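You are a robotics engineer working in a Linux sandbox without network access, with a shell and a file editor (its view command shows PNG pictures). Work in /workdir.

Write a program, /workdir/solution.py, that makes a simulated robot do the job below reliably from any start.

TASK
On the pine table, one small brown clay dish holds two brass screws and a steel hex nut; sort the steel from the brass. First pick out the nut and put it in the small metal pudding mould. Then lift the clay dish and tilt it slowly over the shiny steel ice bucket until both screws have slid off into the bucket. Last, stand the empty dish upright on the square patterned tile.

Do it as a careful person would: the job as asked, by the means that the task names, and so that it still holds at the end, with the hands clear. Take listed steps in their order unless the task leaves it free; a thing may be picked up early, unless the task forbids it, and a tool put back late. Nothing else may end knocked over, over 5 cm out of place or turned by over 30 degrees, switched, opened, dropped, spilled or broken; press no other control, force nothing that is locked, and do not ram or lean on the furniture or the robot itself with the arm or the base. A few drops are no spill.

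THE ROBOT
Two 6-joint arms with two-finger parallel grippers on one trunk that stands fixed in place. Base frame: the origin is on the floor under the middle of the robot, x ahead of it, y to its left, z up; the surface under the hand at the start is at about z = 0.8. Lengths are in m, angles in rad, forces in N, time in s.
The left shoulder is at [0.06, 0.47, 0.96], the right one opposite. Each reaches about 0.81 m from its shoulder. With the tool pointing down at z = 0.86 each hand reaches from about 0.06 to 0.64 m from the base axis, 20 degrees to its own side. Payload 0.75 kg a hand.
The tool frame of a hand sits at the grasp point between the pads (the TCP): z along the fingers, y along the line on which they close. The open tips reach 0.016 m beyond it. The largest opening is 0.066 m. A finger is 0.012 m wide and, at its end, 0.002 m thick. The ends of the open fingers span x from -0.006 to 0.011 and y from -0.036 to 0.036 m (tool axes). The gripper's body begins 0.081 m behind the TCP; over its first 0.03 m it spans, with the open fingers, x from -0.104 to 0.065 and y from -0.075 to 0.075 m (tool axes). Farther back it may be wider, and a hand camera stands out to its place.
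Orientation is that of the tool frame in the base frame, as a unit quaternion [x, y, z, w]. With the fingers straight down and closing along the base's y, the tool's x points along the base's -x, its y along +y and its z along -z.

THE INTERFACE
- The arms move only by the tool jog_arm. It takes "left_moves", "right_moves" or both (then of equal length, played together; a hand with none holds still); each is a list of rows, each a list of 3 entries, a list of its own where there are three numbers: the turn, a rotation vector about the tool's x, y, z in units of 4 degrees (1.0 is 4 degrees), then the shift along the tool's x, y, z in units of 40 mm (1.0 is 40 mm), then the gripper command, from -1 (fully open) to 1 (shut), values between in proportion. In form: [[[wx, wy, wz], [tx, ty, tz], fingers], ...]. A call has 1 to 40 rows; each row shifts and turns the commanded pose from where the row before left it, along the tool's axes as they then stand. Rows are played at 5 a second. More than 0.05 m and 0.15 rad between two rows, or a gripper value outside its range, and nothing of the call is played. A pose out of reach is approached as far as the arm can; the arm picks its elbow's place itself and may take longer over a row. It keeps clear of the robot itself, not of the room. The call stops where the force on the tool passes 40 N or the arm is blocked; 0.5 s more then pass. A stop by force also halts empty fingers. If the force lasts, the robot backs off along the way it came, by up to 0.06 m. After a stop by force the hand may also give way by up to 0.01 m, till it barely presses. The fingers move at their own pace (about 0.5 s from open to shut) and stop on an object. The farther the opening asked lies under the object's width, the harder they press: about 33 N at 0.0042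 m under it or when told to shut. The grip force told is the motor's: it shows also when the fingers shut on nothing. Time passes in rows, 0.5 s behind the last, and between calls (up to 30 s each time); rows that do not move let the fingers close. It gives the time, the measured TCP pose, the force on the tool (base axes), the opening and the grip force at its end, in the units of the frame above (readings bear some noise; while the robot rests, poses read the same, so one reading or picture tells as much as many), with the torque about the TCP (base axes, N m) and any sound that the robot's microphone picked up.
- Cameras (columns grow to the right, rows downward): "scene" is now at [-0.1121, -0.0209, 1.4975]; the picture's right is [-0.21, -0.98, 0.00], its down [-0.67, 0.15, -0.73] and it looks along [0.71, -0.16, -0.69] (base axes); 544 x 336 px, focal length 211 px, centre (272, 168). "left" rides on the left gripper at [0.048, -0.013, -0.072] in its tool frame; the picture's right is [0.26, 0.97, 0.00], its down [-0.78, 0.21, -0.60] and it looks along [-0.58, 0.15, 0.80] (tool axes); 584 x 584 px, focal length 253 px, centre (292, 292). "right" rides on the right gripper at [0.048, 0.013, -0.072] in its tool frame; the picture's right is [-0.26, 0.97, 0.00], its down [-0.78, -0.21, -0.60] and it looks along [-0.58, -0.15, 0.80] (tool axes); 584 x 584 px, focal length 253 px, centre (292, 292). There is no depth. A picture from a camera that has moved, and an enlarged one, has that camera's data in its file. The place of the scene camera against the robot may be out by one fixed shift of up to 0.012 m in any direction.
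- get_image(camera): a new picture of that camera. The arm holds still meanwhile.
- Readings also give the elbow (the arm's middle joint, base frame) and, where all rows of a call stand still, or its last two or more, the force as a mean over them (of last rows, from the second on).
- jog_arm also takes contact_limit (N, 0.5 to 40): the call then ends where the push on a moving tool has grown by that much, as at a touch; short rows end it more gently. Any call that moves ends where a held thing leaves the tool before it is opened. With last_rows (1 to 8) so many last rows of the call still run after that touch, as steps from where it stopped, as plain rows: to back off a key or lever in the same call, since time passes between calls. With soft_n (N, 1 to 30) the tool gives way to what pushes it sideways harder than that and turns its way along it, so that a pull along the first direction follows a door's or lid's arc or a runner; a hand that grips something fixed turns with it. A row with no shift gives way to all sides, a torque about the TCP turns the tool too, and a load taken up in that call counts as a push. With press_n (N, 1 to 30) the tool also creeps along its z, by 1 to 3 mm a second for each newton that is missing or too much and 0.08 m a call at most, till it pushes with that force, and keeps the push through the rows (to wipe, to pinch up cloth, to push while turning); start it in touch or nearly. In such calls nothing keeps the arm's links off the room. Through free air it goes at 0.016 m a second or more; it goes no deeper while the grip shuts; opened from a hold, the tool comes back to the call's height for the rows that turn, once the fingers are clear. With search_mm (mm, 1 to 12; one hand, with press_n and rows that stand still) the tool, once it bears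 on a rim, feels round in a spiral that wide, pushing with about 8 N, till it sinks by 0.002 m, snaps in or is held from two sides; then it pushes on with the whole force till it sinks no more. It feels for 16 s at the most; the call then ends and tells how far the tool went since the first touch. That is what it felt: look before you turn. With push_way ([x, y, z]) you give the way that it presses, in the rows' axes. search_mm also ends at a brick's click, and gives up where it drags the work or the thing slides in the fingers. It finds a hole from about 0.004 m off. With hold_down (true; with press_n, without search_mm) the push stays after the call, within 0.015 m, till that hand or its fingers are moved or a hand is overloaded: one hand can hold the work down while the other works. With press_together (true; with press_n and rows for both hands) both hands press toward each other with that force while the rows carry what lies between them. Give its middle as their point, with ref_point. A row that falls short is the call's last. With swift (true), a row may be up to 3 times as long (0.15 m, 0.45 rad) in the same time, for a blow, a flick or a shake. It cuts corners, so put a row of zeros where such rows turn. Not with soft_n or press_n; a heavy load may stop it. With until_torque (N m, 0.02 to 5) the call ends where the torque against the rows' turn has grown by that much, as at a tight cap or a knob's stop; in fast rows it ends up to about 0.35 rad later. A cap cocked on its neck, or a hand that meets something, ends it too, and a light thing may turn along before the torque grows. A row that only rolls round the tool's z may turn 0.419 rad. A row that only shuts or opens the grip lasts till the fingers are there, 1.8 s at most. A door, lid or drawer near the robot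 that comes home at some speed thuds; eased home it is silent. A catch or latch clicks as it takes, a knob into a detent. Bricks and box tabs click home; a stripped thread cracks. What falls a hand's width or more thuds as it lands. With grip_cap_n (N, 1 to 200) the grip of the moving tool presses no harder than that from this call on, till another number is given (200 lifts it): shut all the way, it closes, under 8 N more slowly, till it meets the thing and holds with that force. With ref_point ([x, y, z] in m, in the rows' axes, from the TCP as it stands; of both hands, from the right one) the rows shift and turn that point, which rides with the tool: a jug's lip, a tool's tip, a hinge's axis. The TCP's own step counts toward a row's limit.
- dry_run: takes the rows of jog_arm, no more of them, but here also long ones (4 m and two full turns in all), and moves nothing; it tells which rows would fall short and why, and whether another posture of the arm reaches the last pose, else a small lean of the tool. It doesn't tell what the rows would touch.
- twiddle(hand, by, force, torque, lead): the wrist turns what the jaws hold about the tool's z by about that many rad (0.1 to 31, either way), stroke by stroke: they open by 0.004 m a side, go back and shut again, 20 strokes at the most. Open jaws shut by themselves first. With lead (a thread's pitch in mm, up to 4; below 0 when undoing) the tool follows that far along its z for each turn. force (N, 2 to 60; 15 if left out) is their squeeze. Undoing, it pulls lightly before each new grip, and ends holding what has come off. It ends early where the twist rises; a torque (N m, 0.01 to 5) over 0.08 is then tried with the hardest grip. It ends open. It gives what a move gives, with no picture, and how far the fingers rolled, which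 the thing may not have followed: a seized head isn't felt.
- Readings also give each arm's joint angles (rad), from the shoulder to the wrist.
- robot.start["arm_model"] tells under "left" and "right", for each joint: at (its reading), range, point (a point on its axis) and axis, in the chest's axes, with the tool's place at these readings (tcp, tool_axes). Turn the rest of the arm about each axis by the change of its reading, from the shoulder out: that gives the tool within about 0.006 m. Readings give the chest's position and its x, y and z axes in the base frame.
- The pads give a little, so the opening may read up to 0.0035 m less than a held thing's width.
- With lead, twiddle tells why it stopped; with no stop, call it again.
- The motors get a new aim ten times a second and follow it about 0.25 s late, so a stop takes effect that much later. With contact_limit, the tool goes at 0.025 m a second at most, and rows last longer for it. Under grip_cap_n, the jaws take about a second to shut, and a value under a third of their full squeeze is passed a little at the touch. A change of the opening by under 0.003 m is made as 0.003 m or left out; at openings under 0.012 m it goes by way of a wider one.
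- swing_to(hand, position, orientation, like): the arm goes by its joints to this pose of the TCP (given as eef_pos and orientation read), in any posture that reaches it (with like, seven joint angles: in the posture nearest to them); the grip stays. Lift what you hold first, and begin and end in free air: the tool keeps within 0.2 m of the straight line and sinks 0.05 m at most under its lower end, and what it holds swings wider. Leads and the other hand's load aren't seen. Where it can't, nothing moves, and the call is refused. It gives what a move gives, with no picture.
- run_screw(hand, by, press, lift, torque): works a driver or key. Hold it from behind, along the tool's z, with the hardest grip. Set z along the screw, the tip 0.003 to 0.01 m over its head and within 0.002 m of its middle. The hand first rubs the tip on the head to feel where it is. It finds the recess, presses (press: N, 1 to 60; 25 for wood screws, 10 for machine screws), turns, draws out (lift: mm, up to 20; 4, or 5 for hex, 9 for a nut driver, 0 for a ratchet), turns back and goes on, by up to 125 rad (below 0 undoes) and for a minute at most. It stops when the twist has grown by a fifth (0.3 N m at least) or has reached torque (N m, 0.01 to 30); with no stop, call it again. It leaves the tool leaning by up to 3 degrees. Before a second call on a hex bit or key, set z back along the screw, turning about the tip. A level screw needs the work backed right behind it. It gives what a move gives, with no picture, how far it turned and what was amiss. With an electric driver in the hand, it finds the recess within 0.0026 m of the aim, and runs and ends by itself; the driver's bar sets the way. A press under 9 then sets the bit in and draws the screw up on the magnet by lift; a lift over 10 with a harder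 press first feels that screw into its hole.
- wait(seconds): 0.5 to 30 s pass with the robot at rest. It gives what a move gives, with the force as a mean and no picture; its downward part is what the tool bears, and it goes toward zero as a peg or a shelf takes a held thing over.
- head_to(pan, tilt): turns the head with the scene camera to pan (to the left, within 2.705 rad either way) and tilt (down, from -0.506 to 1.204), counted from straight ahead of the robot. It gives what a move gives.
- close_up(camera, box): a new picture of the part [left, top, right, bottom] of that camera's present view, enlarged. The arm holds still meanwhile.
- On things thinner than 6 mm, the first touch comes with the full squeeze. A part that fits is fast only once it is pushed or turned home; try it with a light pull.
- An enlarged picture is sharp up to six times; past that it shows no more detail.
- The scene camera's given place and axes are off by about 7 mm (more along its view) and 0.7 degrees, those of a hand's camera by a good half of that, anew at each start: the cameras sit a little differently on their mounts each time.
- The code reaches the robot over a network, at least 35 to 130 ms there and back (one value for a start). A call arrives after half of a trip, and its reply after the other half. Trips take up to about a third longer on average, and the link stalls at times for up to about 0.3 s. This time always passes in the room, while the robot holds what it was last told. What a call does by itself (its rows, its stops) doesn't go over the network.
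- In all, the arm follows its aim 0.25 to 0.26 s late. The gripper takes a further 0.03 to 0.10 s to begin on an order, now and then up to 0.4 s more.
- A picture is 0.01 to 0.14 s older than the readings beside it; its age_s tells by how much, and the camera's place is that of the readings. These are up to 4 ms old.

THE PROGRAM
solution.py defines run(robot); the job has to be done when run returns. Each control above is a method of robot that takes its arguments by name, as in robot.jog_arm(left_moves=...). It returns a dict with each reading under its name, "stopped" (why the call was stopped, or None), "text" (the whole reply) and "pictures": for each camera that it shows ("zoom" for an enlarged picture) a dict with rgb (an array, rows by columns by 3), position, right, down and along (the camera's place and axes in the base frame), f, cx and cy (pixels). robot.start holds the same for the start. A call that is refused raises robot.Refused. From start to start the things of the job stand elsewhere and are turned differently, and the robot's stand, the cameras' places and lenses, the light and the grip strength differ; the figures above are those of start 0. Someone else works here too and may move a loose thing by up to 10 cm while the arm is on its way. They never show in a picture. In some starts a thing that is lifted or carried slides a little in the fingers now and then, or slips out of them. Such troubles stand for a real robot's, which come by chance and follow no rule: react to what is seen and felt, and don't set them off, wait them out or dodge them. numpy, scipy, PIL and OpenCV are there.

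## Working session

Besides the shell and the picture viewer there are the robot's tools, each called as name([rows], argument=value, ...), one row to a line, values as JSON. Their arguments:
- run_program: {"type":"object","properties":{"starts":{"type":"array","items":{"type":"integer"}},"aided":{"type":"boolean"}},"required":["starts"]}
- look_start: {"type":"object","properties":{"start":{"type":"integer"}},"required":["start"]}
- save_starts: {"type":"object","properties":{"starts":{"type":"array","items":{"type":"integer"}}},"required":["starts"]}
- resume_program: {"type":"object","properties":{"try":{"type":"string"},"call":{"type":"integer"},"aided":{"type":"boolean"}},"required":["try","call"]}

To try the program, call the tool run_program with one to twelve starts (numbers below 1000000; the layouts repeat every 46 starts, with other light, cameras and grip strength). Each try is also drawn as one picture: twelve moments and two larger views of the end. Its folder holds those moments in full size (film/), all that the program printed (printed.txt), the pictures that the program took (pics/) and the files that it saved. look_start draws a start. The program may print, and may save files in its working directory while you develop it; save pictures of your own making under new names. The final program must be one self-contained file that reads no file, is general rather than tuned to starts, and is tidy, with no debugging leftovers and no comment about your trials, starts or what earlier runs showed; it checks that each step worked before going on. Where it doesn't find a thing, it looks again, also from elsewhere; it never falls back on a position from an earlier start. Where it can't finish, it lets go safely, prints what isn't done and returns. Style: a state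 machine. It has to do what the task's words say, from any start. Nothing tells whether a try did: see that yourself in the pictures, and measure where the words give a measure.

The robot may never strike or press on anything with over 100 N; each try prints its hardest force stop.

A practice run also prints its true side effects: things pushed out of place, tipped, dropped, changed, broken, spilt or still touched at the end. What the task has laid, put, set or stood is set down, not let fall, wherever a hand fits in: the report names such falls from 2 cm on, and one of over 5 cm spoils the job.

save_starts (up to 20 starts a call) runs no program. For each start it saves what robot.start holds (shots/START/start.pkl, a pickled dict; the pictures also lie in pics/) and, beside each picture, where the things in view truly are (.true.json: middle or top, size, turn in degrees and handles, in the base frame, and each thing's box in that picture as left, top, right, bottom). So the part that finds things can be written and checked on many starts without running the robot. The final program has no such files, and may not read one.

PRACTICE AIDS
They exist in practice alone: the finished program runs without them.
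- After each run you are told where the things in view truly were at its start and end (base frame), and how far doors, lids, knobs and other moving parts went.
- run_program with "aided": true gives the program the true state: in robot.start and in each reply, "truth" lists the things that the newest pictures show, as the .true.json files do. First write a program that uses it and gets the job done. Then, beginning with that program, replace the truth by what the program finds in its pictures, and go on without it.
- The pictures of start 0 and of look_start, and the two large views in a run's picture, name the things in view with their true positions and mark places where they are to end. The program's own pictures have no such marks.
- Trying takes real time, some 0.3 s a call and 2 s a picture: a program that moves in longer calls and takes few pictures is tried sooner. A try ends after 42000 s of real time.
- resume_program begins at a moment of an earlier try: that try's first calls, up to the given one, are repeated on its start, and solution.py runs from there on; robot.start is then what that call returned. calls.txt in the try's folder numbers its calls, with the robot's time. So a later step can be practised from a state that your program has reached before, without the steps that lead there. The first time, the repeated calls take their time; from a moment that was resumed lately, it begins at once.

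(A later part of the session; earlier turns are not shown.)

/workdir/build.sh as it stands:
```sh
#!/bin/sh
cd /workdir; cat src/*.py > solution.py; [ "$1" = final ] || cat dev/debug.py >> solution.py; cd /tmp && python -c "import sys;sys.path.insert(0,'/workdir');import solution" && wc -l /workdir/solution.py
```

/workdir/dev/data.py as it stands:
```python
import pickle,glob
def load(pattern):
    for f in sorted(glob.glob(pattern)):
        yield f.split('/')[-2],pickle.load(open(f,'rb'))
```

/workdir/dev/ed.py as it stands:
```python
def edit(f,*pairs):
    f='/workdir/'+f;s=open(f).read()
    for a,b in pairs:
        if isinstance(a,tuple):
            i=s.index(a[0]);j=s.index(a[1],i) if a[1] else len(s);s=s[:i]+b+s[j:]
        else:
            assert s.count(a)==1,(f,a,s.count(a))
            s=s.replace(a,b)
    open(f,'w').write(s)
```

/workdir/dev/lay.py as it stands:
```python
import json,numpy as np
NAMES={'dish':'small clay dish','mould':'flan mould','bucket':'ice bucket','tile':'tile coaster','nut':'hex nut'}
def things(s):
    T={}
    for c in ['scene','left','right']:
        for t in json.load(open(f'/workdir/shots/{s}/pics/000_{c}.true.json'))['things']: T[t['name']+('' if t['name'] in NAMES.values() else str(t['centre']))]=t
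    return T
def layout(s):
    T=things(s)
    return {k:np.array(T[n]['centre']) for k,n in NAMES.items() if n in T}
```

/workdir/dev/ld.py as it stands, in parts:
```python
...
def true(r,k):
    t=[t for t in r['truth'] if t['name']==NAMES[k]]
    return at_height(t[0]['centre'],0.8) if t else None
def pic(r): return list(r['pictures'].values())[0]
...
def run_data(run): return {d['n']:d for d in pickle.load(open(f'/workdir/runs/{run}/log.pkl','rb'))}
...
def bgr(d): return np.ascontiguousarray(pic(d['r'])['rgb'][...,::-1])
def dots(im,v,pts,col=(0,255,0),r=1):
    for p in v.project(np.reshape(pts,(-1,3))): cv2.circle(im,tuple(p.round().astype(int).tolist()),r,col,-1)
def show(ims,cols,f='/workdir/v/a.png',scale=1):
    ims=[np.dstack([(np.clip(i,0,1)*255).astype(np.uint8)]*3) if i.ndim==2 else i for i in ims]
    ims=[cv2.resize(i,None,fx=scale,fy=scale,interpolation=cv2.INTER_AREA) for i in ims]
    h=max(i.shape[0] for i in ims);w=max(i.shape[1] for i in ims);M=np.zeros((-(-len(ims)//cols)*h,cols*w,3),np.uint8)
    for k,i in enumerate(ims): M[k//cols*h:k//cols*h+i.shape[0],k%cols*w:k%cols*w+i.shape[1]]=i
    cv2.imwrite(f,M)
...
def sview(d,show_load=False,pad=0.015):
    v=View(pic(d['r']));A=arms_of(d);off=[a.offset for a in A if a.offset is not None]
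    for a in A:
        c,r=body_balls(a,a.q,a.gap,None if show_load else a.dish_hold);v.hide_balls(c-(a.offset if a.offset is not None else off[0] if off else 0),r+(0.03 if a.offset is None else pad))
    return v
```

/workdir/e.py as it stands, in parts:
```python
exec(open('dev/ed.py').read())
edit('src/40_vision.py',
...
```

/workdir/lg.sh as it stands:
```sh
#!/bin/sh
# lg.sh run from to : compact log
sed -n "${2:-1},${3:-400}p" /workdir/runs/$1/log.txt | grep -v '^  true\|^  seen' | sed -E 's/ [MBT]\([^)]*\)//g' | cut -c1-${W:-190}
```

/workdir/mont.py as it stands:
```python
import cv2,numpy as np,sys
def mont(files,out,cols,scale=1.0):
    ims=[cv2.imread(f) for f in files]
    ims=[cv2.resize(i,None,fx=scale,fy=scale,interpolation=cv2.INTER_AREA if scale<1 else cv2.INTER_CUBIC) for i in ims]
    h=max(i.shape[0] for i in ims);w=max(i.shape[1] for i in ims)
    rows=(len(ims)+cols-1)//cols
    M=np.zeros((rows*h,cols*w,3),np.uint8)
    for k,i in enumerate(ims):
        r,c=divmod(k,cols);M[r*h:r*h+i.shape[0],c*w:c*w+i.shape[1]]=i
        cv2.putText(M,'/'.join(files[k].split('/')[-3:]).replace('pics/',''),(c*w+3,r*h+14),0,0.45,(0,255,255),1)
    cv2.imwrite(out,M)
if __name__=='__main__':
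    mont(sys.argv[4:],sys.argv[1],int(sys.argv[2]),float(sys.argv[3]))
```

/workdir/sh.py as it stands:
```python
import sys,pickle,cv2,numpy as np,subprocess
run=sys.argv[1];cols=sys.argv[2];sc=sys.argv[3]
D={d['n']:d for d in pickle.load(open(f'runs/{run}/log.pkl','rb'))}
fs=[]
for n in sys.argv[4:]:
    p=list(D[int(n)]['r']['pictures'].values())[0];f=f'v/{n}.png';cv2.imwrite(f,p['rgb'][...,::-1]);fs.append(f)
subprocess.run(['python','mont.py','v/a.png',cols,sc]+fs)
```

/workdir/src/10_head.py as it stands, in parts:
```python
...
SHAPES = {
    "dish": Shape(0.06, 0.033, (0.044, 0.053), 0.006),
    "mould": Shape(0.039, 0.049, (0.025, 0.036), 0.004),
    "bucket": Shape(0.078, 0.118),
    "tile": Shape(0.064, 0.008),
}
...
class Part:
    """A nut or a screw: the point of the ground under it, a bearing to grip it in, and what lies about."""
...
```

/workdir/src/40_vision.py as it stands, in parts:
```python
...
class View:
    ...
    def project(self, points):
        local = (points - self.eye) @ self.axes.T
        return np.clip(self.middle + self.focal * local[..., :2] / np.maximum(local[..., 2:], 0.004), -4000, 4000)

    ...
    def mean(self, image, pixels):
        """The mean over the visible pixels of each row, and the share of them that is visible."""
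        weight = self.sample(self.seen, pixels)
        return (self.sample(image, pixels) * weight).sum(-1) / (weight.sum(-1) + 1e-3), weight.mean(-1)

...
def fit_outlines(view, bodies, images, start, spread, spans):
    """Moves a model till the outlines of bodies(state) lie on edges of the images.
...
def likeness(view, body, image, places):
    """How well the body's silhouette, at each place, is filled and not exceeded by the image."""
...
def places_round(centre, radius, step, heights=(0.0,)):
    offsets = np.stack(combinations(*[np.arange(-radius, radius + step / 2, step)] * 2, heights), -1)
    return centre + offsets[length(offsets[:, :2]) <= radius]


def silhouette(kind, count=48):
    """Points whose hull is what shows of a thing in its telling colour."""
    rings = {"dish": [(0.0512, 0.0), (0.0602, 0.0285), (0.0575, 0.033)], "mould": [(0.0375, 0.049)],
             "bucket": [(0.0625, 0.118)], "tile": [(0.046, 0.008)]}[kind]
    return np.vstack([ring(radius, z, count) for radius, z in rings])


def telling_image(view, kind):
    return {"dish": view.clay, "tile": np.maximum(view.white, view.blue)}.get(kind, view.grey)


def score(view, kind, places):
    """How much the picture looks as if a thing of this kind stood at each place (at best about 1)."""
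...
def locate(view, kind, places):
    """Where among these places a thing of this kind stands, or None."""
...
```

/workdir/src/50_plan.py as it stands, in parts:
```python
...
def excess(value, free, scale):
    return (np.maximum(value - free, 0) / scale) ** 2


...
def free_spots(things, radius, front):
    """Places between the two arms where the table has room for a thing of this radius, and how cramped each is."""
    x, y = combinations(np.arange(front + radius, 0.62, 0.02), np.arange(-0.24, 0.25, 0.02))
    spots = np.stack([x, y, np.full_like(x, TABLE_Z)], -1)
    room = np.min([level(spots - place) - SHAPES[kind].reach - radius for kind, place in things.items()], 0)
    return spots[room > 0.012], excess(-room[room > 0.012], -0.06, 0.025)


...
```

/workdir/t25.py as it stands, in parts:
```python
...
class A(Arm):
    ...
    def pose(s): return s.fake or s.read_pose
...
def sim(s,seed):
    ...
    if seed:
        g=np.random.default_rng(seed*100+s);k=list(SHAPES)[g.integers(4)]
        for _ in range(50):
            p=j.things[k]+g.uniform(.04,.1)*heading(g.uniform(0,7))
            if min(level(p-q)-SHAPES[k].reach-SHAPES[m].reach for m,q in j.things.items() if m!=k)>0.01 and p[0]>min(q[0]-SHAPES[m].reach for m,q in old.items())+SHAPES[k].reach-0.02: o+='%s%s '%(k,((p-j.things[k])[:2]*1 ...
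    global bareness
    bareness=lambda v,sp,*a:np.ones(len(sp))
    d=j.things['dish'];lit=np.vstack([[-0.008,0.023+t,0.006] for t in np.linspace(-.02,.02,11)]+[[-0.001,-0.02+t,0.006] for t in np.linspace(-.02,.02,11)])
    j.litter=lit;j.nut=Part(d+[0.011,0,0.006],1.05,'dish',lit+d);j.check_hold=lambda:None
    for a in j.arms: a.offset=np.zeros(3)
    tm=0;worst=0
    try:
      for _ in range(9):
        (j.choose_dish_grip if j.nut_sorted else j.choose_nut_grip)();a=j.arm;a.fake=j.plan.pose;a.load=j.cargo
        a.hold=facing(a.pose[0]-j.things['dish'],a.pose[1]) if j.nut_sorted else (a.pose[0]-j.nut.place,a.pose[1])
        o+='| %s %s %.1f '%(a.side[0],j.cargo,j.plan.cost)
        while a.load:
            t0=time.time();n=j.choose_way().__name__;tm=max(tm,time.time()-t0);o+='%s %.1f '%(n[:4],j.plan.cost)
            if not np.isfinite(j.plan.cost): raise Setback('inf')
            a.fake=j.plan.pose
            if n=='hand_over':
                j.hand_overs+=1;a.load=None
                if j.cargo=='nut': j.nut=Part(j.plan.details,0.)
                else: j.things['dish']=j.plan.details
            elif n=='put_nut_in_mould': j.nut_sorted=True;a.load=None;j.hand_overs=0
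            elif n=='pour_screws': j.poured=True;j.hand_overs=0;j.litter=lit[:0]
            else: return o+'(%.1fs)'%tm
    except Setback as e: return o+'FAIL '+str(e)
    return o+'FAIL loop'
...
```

```bash
cd /workdir && python - <<'E'
exec(open('dev/ed.py').read())
edit('src/50_plan.py',('''    return spots[room > 0.012], excess(-room[room > 0.012], -0.06, 0.025)
''','''    kept = room >= min(0.012, room.max())
    return spots[kept], np.where(room < 0.012, np.inf, excess(-room, -0.06, 0.025))[kept]
'''))
edit('t25.py',("j.nut=Part(d+[0.011,0,0.006],1.05,'dish',lit+d)","j.part=Part('nut',d+[0.011,0,0.006],1.05,True,lit+d)"),('j.choose_nut_grip','j.choose_pinch'),('j.nut.place','j.part.place'),("j.nut=Part(j.plan.details,0.)","j.part=Part('nut',j.plan.details,0.)"),("n=='put_nut_in_mould': j.nut_sorted=True;","n=='put_part': j.part=None;j.nut_sorted=True;o+='h%.0f '%((j.plan.pose[0][2]-0.804)*1e3);"))
E
./build.sh; (python t25.py 0 'range(0,46,2)' > a0.txt & python t25.py 0 'range(1,46,2)' > a1.txt; wait); cat a0.txt a1.txt | sort -n | cut -c1-130
```

```text
1702 /workdir/solution.py
0 | r nut 2.6 put_ 2.2 h17 | r dish 8.6 hand 8.6 | l dish 3.1 pour 2.2 hand 5.6 | r dish 1.4 stan 0.0 (0.8s)
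1 | l nut 6.8 put_ 2.2 h17 | l dish 2.9 pour 0.3 hand 4.2 | r dish 0.0 stan 0.0 (0.3s)
2 | r nut 6.2 put_ 5.4 h17 | l dish 4.9 pour 0.3 hand 4.1 | r dish 0.0 stan 0.0 (0.8s)
3 | l nut 3.6 put_ 2.2 h17 | l dish 0.3 pour 0.0 hand 4.1 | r dish 0.0 stan 0.0 (0.4s)
4 | l nut 2.6 put_ 2.2 h17 | l dish 0.3 pour 0.0 stan 0.0 (0.1s)
5 | l nut 3.7 put_ 2.2 h17 | l dish 0.5 pour 0.2 hand 4.2 | r dish 0.0 stan 0.0 (0.7s)
6 | r nut 5.1 put_ 4.9 h17 | l dish 3.1 pour 0.2 hand 4.7 | r dish 0.0 stan 0.0 (0.2s)
7 | l nut 7.0 put_ 2.2 h17 | l dish 2.6 pour 0.2 hand 4.1 | r dish 0.0 stan 0.0 (0.4s)
8 | l nut 5.1 put_ 2.2 h17 | l dish 1.1 pour 0.8 hand 4.1 | r dish 0.0 stan 0.0 (0.5s)
9 | l nut 4.6 put_ 2.3 h17 | l dish 1.2 pour 0.7 hand 4.1 | r dish 0.0 stan 0.0 (0.2s)
10 | l nut 3.5 put_ 2.2 h17 | l dish 0.3 pour 0.3 stan 0.0 (0.0s)
11 | l nut 4.4 put_ 2.4 h13 | l dish 0.5 pour 0.5 stan 0.3 (0.1s)
12 | l nut 5.0 put_ 2.4 h13 | l dish 0.6 pour 0.4 hand 4.1 | r dish 0.0 stan 0.0 (0.5s)
13 | r nut 6.9 put_ 3.1 h17 | r dish 13.2 hand 8.9 | l dish 2.3 pour 2.1 hand 12.6 | r dish 3.6 stan 0.0 (0.5s)
14 | r nut 3.7 put_ 3.6 h17 | l dish 3.5 pour 0.6 hand 4.5 | r dish 0.0 stan 0.0 (0.2s)
15 | r nut 7.8 put_ 7.0 h17 | l dish 5.0 pour 0.3 hand 4.1 | r dish 0.0 stan 0.0 (0.8s)
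16 | r nut 8.2 hand 6.4 | l nut 2.2 put_ 2.2 h17 | l dish 3.6 pour 0.4 hand 4.1 | r dish 0.0 stan 0.0 (0.6s)
17 | l nut 6.3 put_ 2.2 h17 | l dish 2.2 pour 0.2 hand 4.1 | r dish 0.0 stan 0.0 (0.3s)
18 | l nut 4.9 put_ 2.2 h17 | l dish 1.0 pour 0.9 stan 0.5 (0.1s)
19 | l nut 5.5 put_ 2.4 h13 | l dish 1.4 pour 0.5 hand 4.1 | r dish 0.0 stan 0.0 (0.4s)
20 | r nut 4.8 put_ 4.5 h17 | l dish 0.7 pour 0.4 hand 4.6 | r dish 0.0 stan 0.0 (0.2s)
21 | l nut 4.5 put_ 2.2 h17 | l dish 0.7 pour 0.4 hand 5.1 | r dish 0.0 stan 0.0 (0.3s)
22 | l nut 4.4 put_ 2.2 h17 | l dish 0.9 pour 0.6 hand 6.5 | r dish 2.2 stan 0.0 (0.4s)
23 | r nut 2.6 put_ 2.4 h13 | r dish 7.5 pour 2.2 stan 0.1 (0.1s)
24 | r nut 4.2 put_ 3.8 h17 | l dish 0.9 pour 0.4 hand 4.7 | r dish 0.0 stan 0.0 (0.5s)
25 | l nut 5.8 put_ 2.8 h17 | l dish 1.2 pour 0.8 hand 4.5 | r dish 0.0 stan 0.0 (0.4s)
26 | l nut 4.1 put_ 2.2 h17 | l dish 0.9 pour 0.7 hand 7.0 | r dish 2.4 stan 0.3 (0.5s)
27 | r nut 8.6 hand 7.1 | l nut 2.9 put_ 2.7 h17 | r dish 10.4 hand 10.5 | l dish 6.4 pour 1.0 hand 4.5 | r dish 0.0 stan 0.0 (0.6
28 | l nut 5.2 put_ 2.2 h17 | l dish 1.2 pour 0.8 hand 4.1 | r dish 0.0 stan 0.0 (0.3s)
29 | r nut 4.3 put_ 3.5 h17 | l dish 4.4 pour 0.0 hand 4.4 | r dish 0.0 stan 0.0 (0.4s)
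30 | r nut 5.7 put_ 3.6 h17 | l dish 7.7 pour 0.6 hand 5.1 | r dish 0.0 stan 0.0 (0.2s)
31 | l nut 4.6 put_ 2.2 h17 | l dish 0.8 pour 0.6 hand 4.1 | r dish 0.0 stan 0.0 (0.5s)
32 | l nut 7.0 put_ 2.4 h13 | l dish 3.2 pour 0.5 hand 4.1 | r dish 0.0 stan 0.0 (0.5s)
33 | l nut 3.4 put_ 2.2 h17 | l dish 0.3 pour 0.0 hand 4.1 | r dish 0.0 stan 0.0 (0.4s)
34 | l nut 3.7 put_ 2.2 h17 | l dish 0.9 pour 0.9 stan 0.8 (0.1s)
35 | l nut 4.9 put_ 2.2 h17 | l dish 1.0 pour 0.8 hand 4.1 | r dish 0.0 stan 0.0 (0.2s)
36 | r nut 10.3 hand 6.6 | l nut 2.3 put_ 2.2 h17 | l dish 4.7 pour 0.3 hand 4.1 | r dish 0.0 stan 0.0 (0.5s)
37 | l nut 6.3 put_ 2.2 h17 | l dish 3.2 pour 0.6 stan 2.7 (0.1s)
38 | l nut 4.0 put_ 2.2 h17 | l dish 0.5 pour 0.5 hand 4.8 | r dish 0.0 stan 0.0 (0.5s)
39 | r nut 3.8 put_ 2.4 h13 | l dish 2.6 pour 0.5 hand 5.0 | r dish 0.0 stan 0.0 (0.1s)
40 | l nut 5.2 put_ 2.3 h17 | l dish 1.7 pour 1.3 hand 4.2 | r dish 0.0 stan 0.0 (0.2s)
41 | l nut 7.1 put_ 2.2 h17 | l dish 3.6 pour 0.9 hand 4.1 | r dish 0.0 stan 0.0 (0.1s)
42 | l nut 4.5 put_ 2.2 h17 | l dish 0.9 pour 0.6 hand 5.5 | r dish 1.3 stan 0.0 (0.3s)
43 | l nut 6.6 put_ 2.2 h17 | l dish 2.1 pour 0.7 hand 5.8 | r dish 0.0 stan 0.0 (0.3s)
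44 | l nut 4.9 put_ 2.2 h17 | l dish 1.3 pour 1.1 hand 6.4 | r dish 0.4 stan 0.0 (0.2s)
45 | l nut 6.5 put_ 2.2 h17 | l dish 2.3 pour 0.2 hand 4.1 | r dish 0.0 stan 0.0 (0.2s)
```

run_program(starts=[9,17,18,21,10,22], aided=true)

```text
start 9: the program ran to its end; ended at 667 s after 598 calls; force stops 0; side effects: none; picture: runs/019_start9/film.png
truly, at the start (base frame, m): hex nut middle [0.531, 0.016, 0.81], turned 93.0 degrees; flan mould middle [0.4, 0.151, 0.824], turned -81.0 degrees; small clay dish middle [0.52, 0.016, 0.817], turned 90.0 degrees; ice bucket middle [0.559, 0.204, 0.859], turned 82.0 degrees; brass screw middle [0.512, 0.039, 0.81], turned 89.0 degrees; brass screw middle [0.519, -0.004, 0.81], turned 96.0 degrees; tile coaster middle [0.524, -0.172, 0.804], turned 7.0 degrees
truly, at the end (base frame, m): hex nut middle [0.399, 0.16, 0.808], turned 37.0 degrees; flan mould middle [0.4, 0.151, 0.824], turned -81.0 degrees; small clay dish middle [0.525, -0.176, 0.825], turned 39.0 degrees; ice bucket middle [0.581, 0.264, 0.859], turned 80.0 degrees; tile coaster middle [0.524, -0.172, 0.804], turned 7.0 degrees
truly, parts that move: citrus press lever turns from 0 (shut) to 80 (open) degrees: -0 at the start, -0 to -0 on the way, -0 at the end; almond cracker lever turns from 0 (shut) to 80 (open) degrees: -0 at the start, -0 to -0 on the way, -0 at the end
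Not done: the dish is not on the tile
Setbacks: the bucket is not where it was; the left camera does not find the screw; the screw or the dish is out of reach; the screw or the dish is out of reach; the screw or the dish is out of reach; the screw or the dish is out of reach; the screw or the dish is out of reach; the screw or the dish is out of reach; the tile is not to be found; the tile is not to be found; the tile is not to be found; the screw or the dish is out of reach; the tile is not to be found; the tile is not to be found
['the bucket is not where it was', 'the left camera does not find the screw', 'the screw or the dish is out of reach', 'the screw or the dish is out of reach', 'the screw or the dish is out of reach', 'the screw or the dish is out of reach', 'the screw or the dish is out of reach', 'the screw or the dish is out of reach', 'the tile is not to be found', 'the tile is not to be found', 'the tile is not to be found', 'the screw or the dish is out of reach', 'the tile is not to be found', 'the tile is not to be found']

start 17: the program ran to its end; ended at 179 s after 149 calls; force stops 0; side effects: none; picture: runs/019_start17/film.png
truly, at the start (base frame, m): hex nut middle [0.531, -0.02, 0.81], turned 93.0 degrees; flan mould middle [0.388, 0.147, 0.824], turned 133.0 degrees; small clay dish middle [0.52, -0.02, 0.817], turned 90.0 degrees; ice bucket middle [0.56, 0.15, 0.859], turned 90.0 degrees; brass screw middle [0.512, 0.003, 0.81], turned 89.0 degrees; brass screw middle [0.519, -0.04, 0.81], turned 96.0 degrees; tile coaster middle [0.503, -0.294, 0.804], turned 94.0 degrees
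truly, at the end (base frame, m): flan mould middle [0.388, 0.147, 0.824], turned 133.0 degrees; small clay dish middle [0.5, -0.294, 0.825], turned -11.0 degrees; ice bucket middle [0.56, 0.15, 0.859], turned 90.0 degrees; tile coaster middle [0.503, -0.294, 0.804], turned 94.0 degrees

start 18: the program ran to its end; ended at 185 s after 155 calls; force stops 0; side effects: none; picture: runs/019_start18/film.png
truly, at the start (base frame, m): hex nut middle [0.531, 0.041, 0.81], turned 93.0 degrees; flan mould middle [0.354, 0.134, 0.824], turned -108.0 degrees; small clay dish middle [0.52, 0.041, 0.817], turned 90.0 degrees; ice bucket middle [0.56, 0.211, 0.859], turned 90.0 degrees; brass screw middle [0.512, 0.064, 0.81], turned 89.0 degrees; tile coaster middle [0.378, -0.099, 0.804], turned 76.0 degrees
truly, at the end (base frame, m): hex nut middle [0.354, 0.139, 0.808], turned 20.0 degrees; flan mould middle [0.354, 0.134, 0.824], turned -108.0 degrees; small clay dish middle [0.379, -0.098, 0.825], turned 65.0 degrees; ice bucket middle [0.56, 0.211, 0.859], turned 90.0 degrees; tile coaster middle [0.378, -0.099, 0.804], turned 75.0 degrees
truly, parts that move: citrus press lever turns from 0 (shut) to 80 (open) degrees: -0 at the start, -0 to -0 on the way, -0 at the end; almond cracker lever turns from 0 (shut) to 80 (open) degrees: -0 at the start, -0 to -0 on the way, -0 at the end
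['the left camera does not find the nut']

start 21: the program ran to its end; ended at 186 s after 148 calls; force stops 0; side effects: none; picture: runs/019_start21/film.png
truly, at the start (base frame, m): flan mould middle [0.386, 0.143, 0.824], turned -95.0 degrees; small clay dish middle [0.52, 0.068, 0.817], turned 90.0 degrees; ice bucket middle [0.56, 0.238, 0.859], turned 90.0 degrees; tile coaster middle [0.493, -0.119, 0.804], turned -72.0 degrees
truly, at the end (base frame, m): hex nut middle [0.386, 0.139, 0.808], turned 13.0 degrees; flan mould middle [0.386, 0.143, 0.824], turned -95.0 degrees; small clay dish middle [0.497, -0.118, 0.825], turned 29.0 degrees; ice bucket middle [0.56, 0.238, 0.859], turned 90.0 degrees; tile coaster middle [0.493, -0.119, 0.804], turned -72.0 degrees

start 10: the program ran to its end; ended at 182 s after 137 calls; force stops 0; side effects: none; picture: runs/019_start10/film.png
truly, at the start (base frame, m): flan mould middle [0.385, 0.245, 0.824], turned -110.0 degrees; small clay dish middle [0.52, 0.104, 0.817], turned 90.0 degrees; ice bucket middle [0.556, 0.319, 0.859], turned -82.0 degrees; tile coaster middle [0.455, -0.023, 0.804], turned -99.0 degrees
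truly, at the end (base frame, m): hex nut middle [0.386, 0.245, 0.808], turned -2.0 degrees; flan mould middle [0.385, 0.245, 0.824], turned -110.0 degrees; small clay dish middle [0.46, -0.026, 0.825], turned 68.0 degrees; ice bucket middle [0.556, 0.319, 0.859], turned -82.0 degrees; tile coaster middle [0.455, -0.023, 0.804], turned -99.0 degrees
['the dish slipped from the fingers']

start 22: the program ran to its end; ended at 245 s after 195 calls; force stops 0; side effects: none; picture: runs/019_start22/film.png
truly, at the start (base frame, m): flan mould middle [0.434, 0.293, 0.824], turned 4.0 degrees; small clay dish middle [0.57, 0.136, 0.817], turned 90.0 degrees; ice bucket middle [0.61, 0.306, 0.859], turned 90.0 degrees; tile coaster middle [0.54, -0.044, 0.804], turned -118.0 degrees
truly, at the end (base frame, m): hex nut middle [0.437, 0.293, 0.808], turned 92.0 degrees; flan mould middle [0.434, 0.293, 0.824], turned 4.0 degrees; small clay dish middle [0.546, -0.045, 0.825], turned 34.0 degrees; ice bucket middle [0.629, 0.379, 0.859], turned 90.0 degrees; tile coaster middle [0.54, -0.044, 0.804], turned -118.0 degrees
['the bucket is not where it was', 'the dish slipped from the fingers']
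```

```bash
cd /workdir && grep -h -A8 '^PUT_PART' runs/019*/log.txt | grep 'gap#\|holds\|glide' | cut -c1-100; W=230 ./lg.sh 019_start9 1 400 | grep -v 'sight#\|find_nut\|glide#\|resemb' | sed -n 28,66p; W=200 ./lg.sh 019_start18 1 22
```

```text
  glide#41 miss [-0.5 -0.   0.5] F [2.1, -2.6, 7.1]
  gap#42 0.023 -> 0.0226 0.1 tip [0.39  0.242 0.819]
  gap#43 0.000 -> 0.0000 16.9 tip [0.391 0.243 0.819]
  glide#46 miss [1.  0.1 0.7] F [2.0, -1.4, 6.6]
  gap#47 0.023 -> 0.0226 0.0 tip [0.399 0.15  0.82 ]
  gap#48 0.000 -> 0.0000 17.8 tip [0.399 0.15  0.82 ]
  glide#39 miss [-0.   0.  -0.1] F [1.0, -2.3, 5.2]
  gap#40 0.022 -> 0.0224 0.0 tip [0.352 0.123 0.825]
  gap#41 0.000 -> 0.0000 22.3 tip [0.352 0.123 0.825]
  glide#42 miss [ 0.1 -0.6  0.3] F [3.3, -1.7, 5.9]
  gap#43 0.024 -> 0.0241 0.0 tip [0.387 0.134 0.821]
  gap#44 0.000 -> 0.0000 25.0 tip [0.387 0.134 0.821]
  glide#51 miss [-0.6  1.1  0.6] F [4.9, -0.8, 6.4]
  gap#52 0.023 -> 0.0225 0.1 tip [0.441 0.291 0.822]
  gap#53 0.000 -> 0.0000 22.9 tip [0.441 0.291 0.821]
    loose#119 [('nut', 233, 33, 9, [0.446, 0.208]), ('nut', 90, 23, 4, [0.728, 0.182]), ('screw', 317, 35, 23, [0.725, 0.187])] -> []
    loose#120 [('nut', 88, 29, 4, [0.64, 0.564]), ('nut', 90, 23, 5, [0.726, 0.58]), ('screw', 223, 43, 8, [0.643, 0.559])] -> [('screw', [0.643, 0.559])]
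CHOOSE_PINCH #120 t=137 left
  plan pick_part left cost 2.7 tilt 10 stretch 0.538
PICK_PART #120 t=137 left
  gap#121 0.027 -> 0.0270 0.1 tip [0.299 0.471 1.149]
  look#126 mould None
    loose#127 [('nut', 179, 28, 15, [0.675, 0.62]), ('screw', 138, 17, 11, [0.681, 0.504])] -> [('nut', [0.675, 0.62])]
  !! SETBACK in pick_part : the left camera does not find the screw
RECOVER #127 t=149 left
SURVEY #128 t=152 left
    loose#154 [('nut', 134, 28, 6, [0.448, 0.21]), ('nut', 89, 23, 4, [0.728, 0.182]), ('screw', 254, 36, 12, [0.724, 0.188])] -> [('screw', [0.724, 0.188])]
    loose#155 [('nut', 91, 27, 3, [0.641, 0.564]), ('nut', 91, 23, 5, [0.726, 0.581]), ('screw', 208, 43, 7, [0.643, 0.56])] -> [('screw', [0.643, 0.56])]
CHOOSE_PINCH #155 t=176 left
  !! SETBACK in choose_pinch : the screw or the dish is out of reach
RECOVER #155 t=176 left
SURVEY #156 t=184 left
    loose#182 [('nut', 241, 33, 9, [0.447, 0.208]), ('nut', 89, 23, 4, [0.728, 0.182]), ('screw', 310, 35, 21, [0.725, 0.186])] -> []
    loose#183 [('nut', 86, 27, 4, [0.641, 0.564]), ('nut', 89, 23, 5, [0.725, 0.58]), ('screw', 223, 45, 8, [0.643, 0.56])] -> [('screw', [0.643, 0.56])]
CHOOSE_DISH_GRIP #183 t=206 left
  plan pick_dish left cost 1.6 tilt 17 stretch 0.559
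PICK_DISH #183 t=206 left
  gap#184 0.026 -> 0.0270 0.1 tip [0.3   0.471 1.149]
  look#187 bucket [-15.  -3.]
  look#189 mould None
  gap#199 0.000 -> 0.0041 33.2 tip [0.474 0.041 0.809]
CHOOSE_WAY #200 t=236 left
  hold#201 poured False [47.4 -0.   9.3] up in tool [-0.17  0.24 -0.95] gap 0.0041 N(0.399,0.160,0.808 t0) D(0.512,0.019,0.839 t2) S(0.505,0.042,0.833 t2) S(0.509,-0.001,0.832 t2)
  plan pour_screws left cost 0.5 tilt 17 stretch 0.546
POUR_SCREWS #201 t=236 left
  look#203 bucket None
  look#205 bucket [-4.2 -4.2]
     206 ['heard: thud, thud']
  hold#209 poured True [47.4 -0.  10.7] up in tool [-0.18  0.24 -0.95] gap 0.0041 N(0.399,0.160,0.808 t0) D(0.539,0.226,0.960 t2) S(0.560,0.283,0.807 t90) S(0.595,0.262,0.807 t90)
CHOOSE_WAY #209 t=263 left
  hold#210 poured True [47.5  0.  10.8] up in tool [-0.18  0.24 -0.95] gap 0.0041 N(0.399,0.160,0.808 t0) D(0.539,0.226,0.960 t2) S(0.560,0.283,0.807 t90) S(0.595,0.262,0.807 t90)
  plan hand_over left cost 4.2 tilt 18 stretch 0.522
HAND_OVER #210 t=263 left
  look#212 bucket None
SURVEY #0 t=0 left
    find_nut (array([10.4,  0.1,  0. ]), 62) [0.98 1.  ]
CHOOSE_PINCH #12 t=6 left
  plan pick_part left cost 4.9 tilt 35 stretch 0.542
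PICK_PART #12 t=6 left
  gap#13 0.027 -> 0.0269 0.1 tip [0.3   0.473 1.149]
  look#15 dish None
    resemblance dish 0.96 10394
  look#17 bucket None
    resemblance bucket 0.54 6167
  sight#19 dish off [8.7 9.7 2.6] lean [-2.2  1.7] [1. 1. 1. 1.]
    find_nut (array([10.6,  0.2,  0. ]), 63) [0.98 1.  ]
  sight#23 dish off [10.2 10.6  0.6] lean [-2.4  2. ] [0.99 0.99 0.99 0.99]
    find_nut (array([2. , 1.1, 0. ]), 63) [0.98 1.  ]
  glide#27 miss [1.6 1.2 2.9] F [2.4, -4.8, 5.5]
  gap#28 0.000 -> 0.0182 32.3 tip [0.535 0.042 0.809]
CHOOSE_WAY #29 t=32 left
  plan put_part left cost 2.2 tilt 10 stretch 0.432
PUT_PART #29 t=32 left
  look#33 bucket None
```

```bash
cd /workdir && python sh.py 019_start9 2 1 119 120; W=200 ./lg.sh 019_start9 1 900 | grep -v 'sight#\|find_nut\|glide#\|resemb\|loose' | sed -n 60,92p; grep -n 'seen\|true' runs/019_start9/log.txt | sed -n 9,16p | cut -c1-200
```

```text
  look#214 mould None
  load#215 off [-31.   -0.2  -0.4] was [-31.   -0.2  -0.4] D(0.450,-0.010,0.860 t1) S(0.560,0.283,0.807 t90) S(0.595,0.262,0.807 t90)
  gap#220 0.020 -> 0.0200 0.0 tip [0.408 0.017 0.812]
SURVEY #221 t=282 left
CHOOSE_PINCH #249 t=308 left
  !! SETBACK in choose_pinch : the screw or the dish is out of reach
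RECOVER #249 t=308 left
SURVEY #250 t=316 left
CHOOSE_PINCH #277 t=337 left
  !! SETBACK in choose_pinch : the screw or the dish is out of reach
RECOVER #277 t=337 left
SURVEY #278 t=345 left
CHOOSE_PINCH #305 t=367 left
  !! SETBACK in choose_pinch : the screw or the dish is out of reach
RECOVER #305 t=367 left
SURVEY #306 t=375 left
CHOOSE_PINCH #333 t=396 left
  !! SETBACK in choose_pinch : the screw or the dish is out of reach
RECOVER #333 t=396 left
SURVEY #334 t=404 left
CHOOSE_PINCH #361 t=425 left
  !! SETBACK in choose_pinch : the screw or the dish is out of reach
RECOVER #361 t=425 left
SURVEY #362 t=433 left
    stands_on_tile False 0 [-77.7 169.8   0. ]
CHOOSE_DISH_GRIP #389 t=454 left
  plan pick_dish right cost 0.0 tilt 14 stretch 0.528
PICK_DISH #389 t=454 right
  gap#390 0.026 -> 0.0259 0.1 tip [ 0.3   -0.47   1.149]
  look#392 dish [-4.3  0.3]
  look#394 tile [-10.6  -6.6]
  look#395 mould None
  gap#402 0.000 -> 0.0041 32.9 tip [ 0.407 -0.025  0.812]
79:  seen {'dish': [0.553, 0.024], 'bucket': [0.619, 0.285], 'tile': [0.557, -0.17], 'mould': [0.447, 0.158]} 
80:  true N(0.399,0.160,0.808 t0) M(0.400,0.151,0.824 t0) D(0.520,0.016,0.817 t0) B(0.581,0.264,0.859 t0) S(0.512,0.039,0.810 t0) S(0.518,-0.005,0.810 t0) T(0.524,-0.172,0.804 t0)
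121:  seen {'dish': [0.479, -0.001], 'bucket': [0.617, 0.283], 'tile': [0.557, -0.17], 'mould': [0.445, 0.157]} 
122:  true N(0.399,0.160,0.808 t0) M(0.400,0.151,0.824 t0) D(0.450,-0.007,0.817 t0) B(0.581,0.264,0.859 t0) T(0.524,-0.172,0.804 t0)
130:  seen {'dish': [0.479, -0.001], 'bucket': [0.618, 0.284], 'tile': [0.557, -0.17], 'mould': [0.445, 0.157]} 
131:  true N(0.399,0.160,0.808 t0) M(0.400,0.151,0.824 t0) D(0.450,-0.007,0.817 t0) B(0.581,0.264,0.859 t0) T(0.524,-0.172,0.804 t0)
139:  seen {'dish': [0.479, -0.001], 'bucket': [0.618, 0.284], 'tile': [0.557, -0.17], 'mould': [0.445, 0.157]} 
140:  true N(0.399,0.160,0.808 t0) M(0.400,0.151,0.824 t0) D(0.450,-0.007,0.817 t0) B(0.581,0.264,0.859 t0) T(0.524,-0.172,0.804 t0)
```

View /workdir/v/a.png

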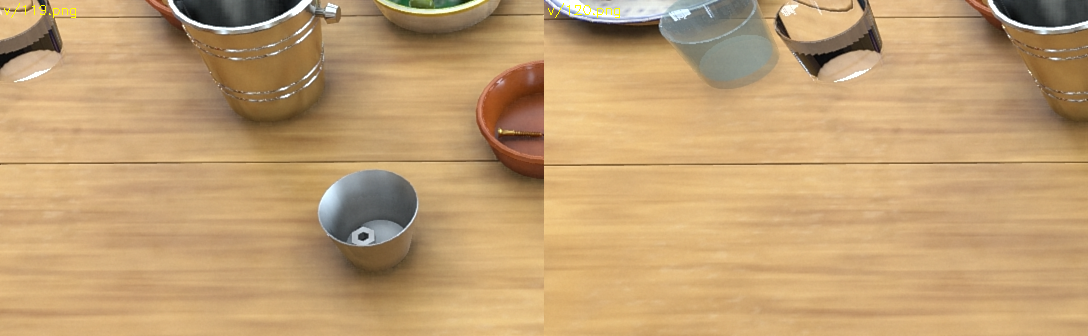

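```bash
cd /workdir && W=200 ./lg.sh 019_start9 1 900 | grep -v 'sight#\|find_nut\|glide#\|resemb\|loose' | sed -n 93,112p; cat > t34.py <<'E'
exec(open('dev/ld.py').read())
D=run_data('019_start9')
for n in sorted(D):
    d=D[n]
    if d['state']=='survey' and d['cam']=='scene' and (6<n<14 or 100<n<116 or 415<n<432):
        v=sview(d);o=[]
        for k in('mould','tile'):
            t=true(D[7]['r'],k)+[0.031,0.006,0]
            if (np.abs(v.project(t)-v.middle)<[150,100]).all() and v.focal>600:
                pl=places_round(t,0.04,0.004);v.note=None;r=locate(v,k,pl);o+=[k,score(v,k,pl).max().round(2),v.note,None if r is None else (r-t).round(3)]
        print(n,o)
E
python t34.py
```

```text
CHOOSE_WAY #403 t=479 right
  hold#404 poured True [47.7 -0.  10.1] up in tool [ 0.01 -0.25 -0.97] gap 0.0041 N(0.399,0.160,0.808 t0) D(0.447,-0.016,0.839 t2)
  plan stand_dish right cost 0.0 tilt 14 stretch 0.527
STAND_DISH #404 t=479 right
  look#407 tile None
  look#408 mould None
  load#409 off [-26.5  -5.4   2.9] was [-26.5  -5.4   2.9] N(0.399,0.160,0.808 t0) D(0.524,-0.176,0.861 t0)
  gap#415 0.020 -> 0.0200 0.0 tip [ 0.491 -0.152  0.823]
SURVEY #416 t=495 right
  !! SETBACK in find_things : the tile is not to be found
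RECOVER #445 t=521 right
SURVEY #446 t=526 right
  !! SETBACK in find_things : the tile is not to be found
RECOVER #474 t=548 right
SURVEY #475 t=553 right
  !! SETBACK in find_things : the tile is not to be found
RECOVER #503 t=575 right
SURVEY #504 t=580 right
CHOOSE_PINCH #539 t=602 right
  !! SETBACK in choose_pinch : the screw or the dish is out of reach
7 []
8 []
9 []
10 []
11 []
12 []
13 []
111 []
112 []
113 []
114 []
115 []
418 []
419 []
420 []
421 []
422 []
423 []
424 []
425 []
426 []
427 []
428 []
```

```bash
cd /workdir && cat > t34.py <<'E'
exec(open('dev/ld.py').read())
D=run_data('019_start9')
for n in sorted(D):
    d=D[n]
    if d['state']=='survey' and d['cam']=='scene' and (6<n<14 or 100<n<116 or 415<n<432):
        v=sview(d);o=[n,round(v.focal)]
        for k in SHAPES:
            if k not in d['things'] and n>13: continue
            t=D[60]['things'][k] if n<14 else d['things'][k]
            if k=='dish' and n>400: t=d['things']['tile']
            if (np.abs(v.project(t)-v.middle)<[150,100]).all() and v.focal>600:
                pl=places_round(t,0.04,0.004);v.note=None;r=locate(v,k,pl);o+=[k,score(v,k,pl).max().round(2),v.note and np.round(v.note,2),None if r is None else (r-t).round(3)]
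        print(*o)
E
sed -i 's/D\[60\]/D[15]/' t34.py; python t34.py; python sh.py 019_start9 2 1 9 419
```

```text
Traceback (most recent call last):
  File "/workdir/t34.py", line 9, in <module>
    t=D[15]['things'][k] if n<14 else d['things'][k]
      ~~~~~~~~~~~~~~~^^^
KeyError: 'mould'
```

View /workdir/v/a.png

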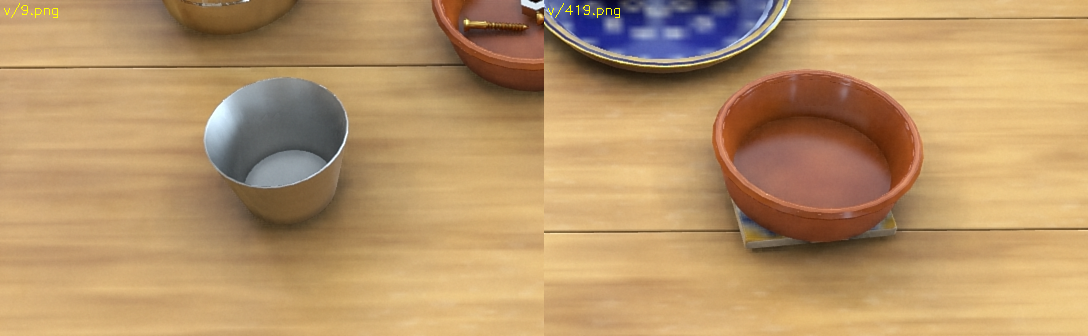

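```bash
cd /workdir && sed -i 's/D\[15\]/D[48]/' t34.py; python t34.py; python - <<'E'
exec(open('/workdir/dev/ld.py').read())
D=run_data('019_start9');v=sview(D[9]);t=true(D[7]['r'],'mould')+[0.031,0.006,0]
pl=places_round(t,0.04,0.004);l=likeness(v,silhouette('mould',16),v.grey,pl);print(l.max(),score(v,'mould',pl).max())
show([v.grey,v.blue,sview(D[419]).clay],3,scale=0.7)
E
```

```text
7 327
8 1535 dish 0.88 [0.88 1.  ] [ 0. -0.  0.]
9 1535 dish 0.71 [0.71 1.  ] [-0.003  0.001  0.   ]
10 1535 dish 0.0 None None
11 1535 dish 0.61 [0.61 0.07] None
12 1288 dish 0.94 [0.94 0.82] [0.001 0.004 0.   ]
13 1540 dish 0.76 [0.76 0.56] [-0.    -0.006  0.   ]
111 1535 dish 0.89 [0.89 0.79] [-0.004  0.001  0.   ]
112 1535 dish 0.8 [0.8  0.22] None
113 1540 dish 0.0 None None
114 1535 dish 0.9 [0.9  0.77] [-0.004  0.001  0.   ]
115 1540 dish 0.89 [0.89 1.  ] [-0.  0.  0.]
418 327
419 1540
420 1305
421 1535
422 1535
423 1535
424 1540
425 1305
426 1535
427 1540
428 1540
0.9376829 0.9376829
```

View /workdir/v/a.png

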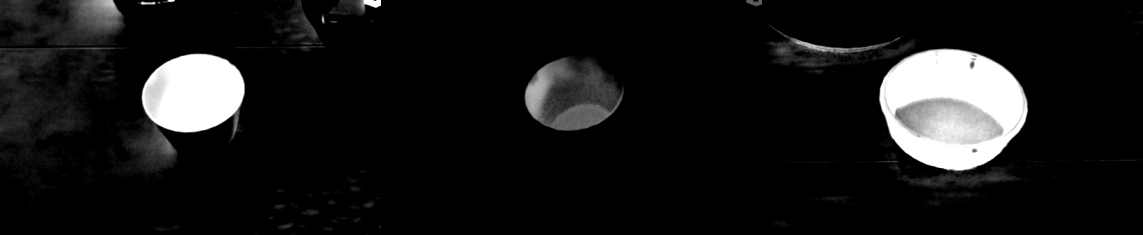

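```bash
cd /workdir && python - <<'E'
exec(open('/workdir/dev/ld.py').read())
D=run_data('019_start9');ims=[]
for n,k,t in((9,'mould',true(D[7]['r'],'mould')+[0.031,0.006,0]),(419,'dish',D[418]['things']['tile'])):
    v=sview(D[n]);pl=places_round(t,0.04,0.004);r=locate(v,k,pl);print(r,v.note,t)
    s=score(v,k,pl);p=pl[(s>0.9*s.max())].mean(0);b=silhouette(k)
    im=bgr(D[n]);dots(im,v,p+b)
    for spans in((6,4,3),(12,8,6,4,3)):
        st,sh=fit_outlines(v,lambda s:[s+b],[telling_image(v,k)],p,[0.01]*3,spans);print(st-p,sh)
    st,sh=fit_outlines(v,lambda s:[s+b],[telling_image(v,k)],p,[0.03]*3,spans);print(st-p,sh)
    dots(im,v,st+b,(0,0,255));ims.append(im)
print(D[418]['things'],D[446+2]['things'],pic(D[6]['r'])['position'],pic(D[6]['r'])['f'])
show(ims,2)
E
```

```text
[0.424 0.162 0.8  ] (np.float32(0.9376829), np.float64(1.0)) [0.431 0.157 0.8  ]
[-0.027 -0.008  0.032] 1.0
[-0.027 -0.008  0.033] 1.0
[-0.032 -0.01   0.038] 1.0
None (np.float32(0.90889543), np.float64(0.40350877192982454)) [ 0.557 -0.17   0.8  ]
[-0.004  0.004  0.007] 0.40350877192982454
[-0.039  0.009  0.039] 0.9663865546218487
[-0.043  0.01   0.043] 1.0
{'dish': array([ 0.479, -0.001,  0.8  ]), 'bucket': array([0.618, 0.282, 0.8  ]), 'tile': array([ 0.557, -0.17 ,  0.8  ]), 'mould': array([0.444, 0.157, 0.8  ])} {'dish': array([ 0.561, -0.167,  0.8  ]), 'bucket': array([0.618, 0.282, 0.8  ]), 'tile': array([ 0.557, -0.17 ,  0.8  ]), 'mould': array([0.442, 0.158, 0.8  ])} [-0.116 -0.     1.489] 256.8
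```

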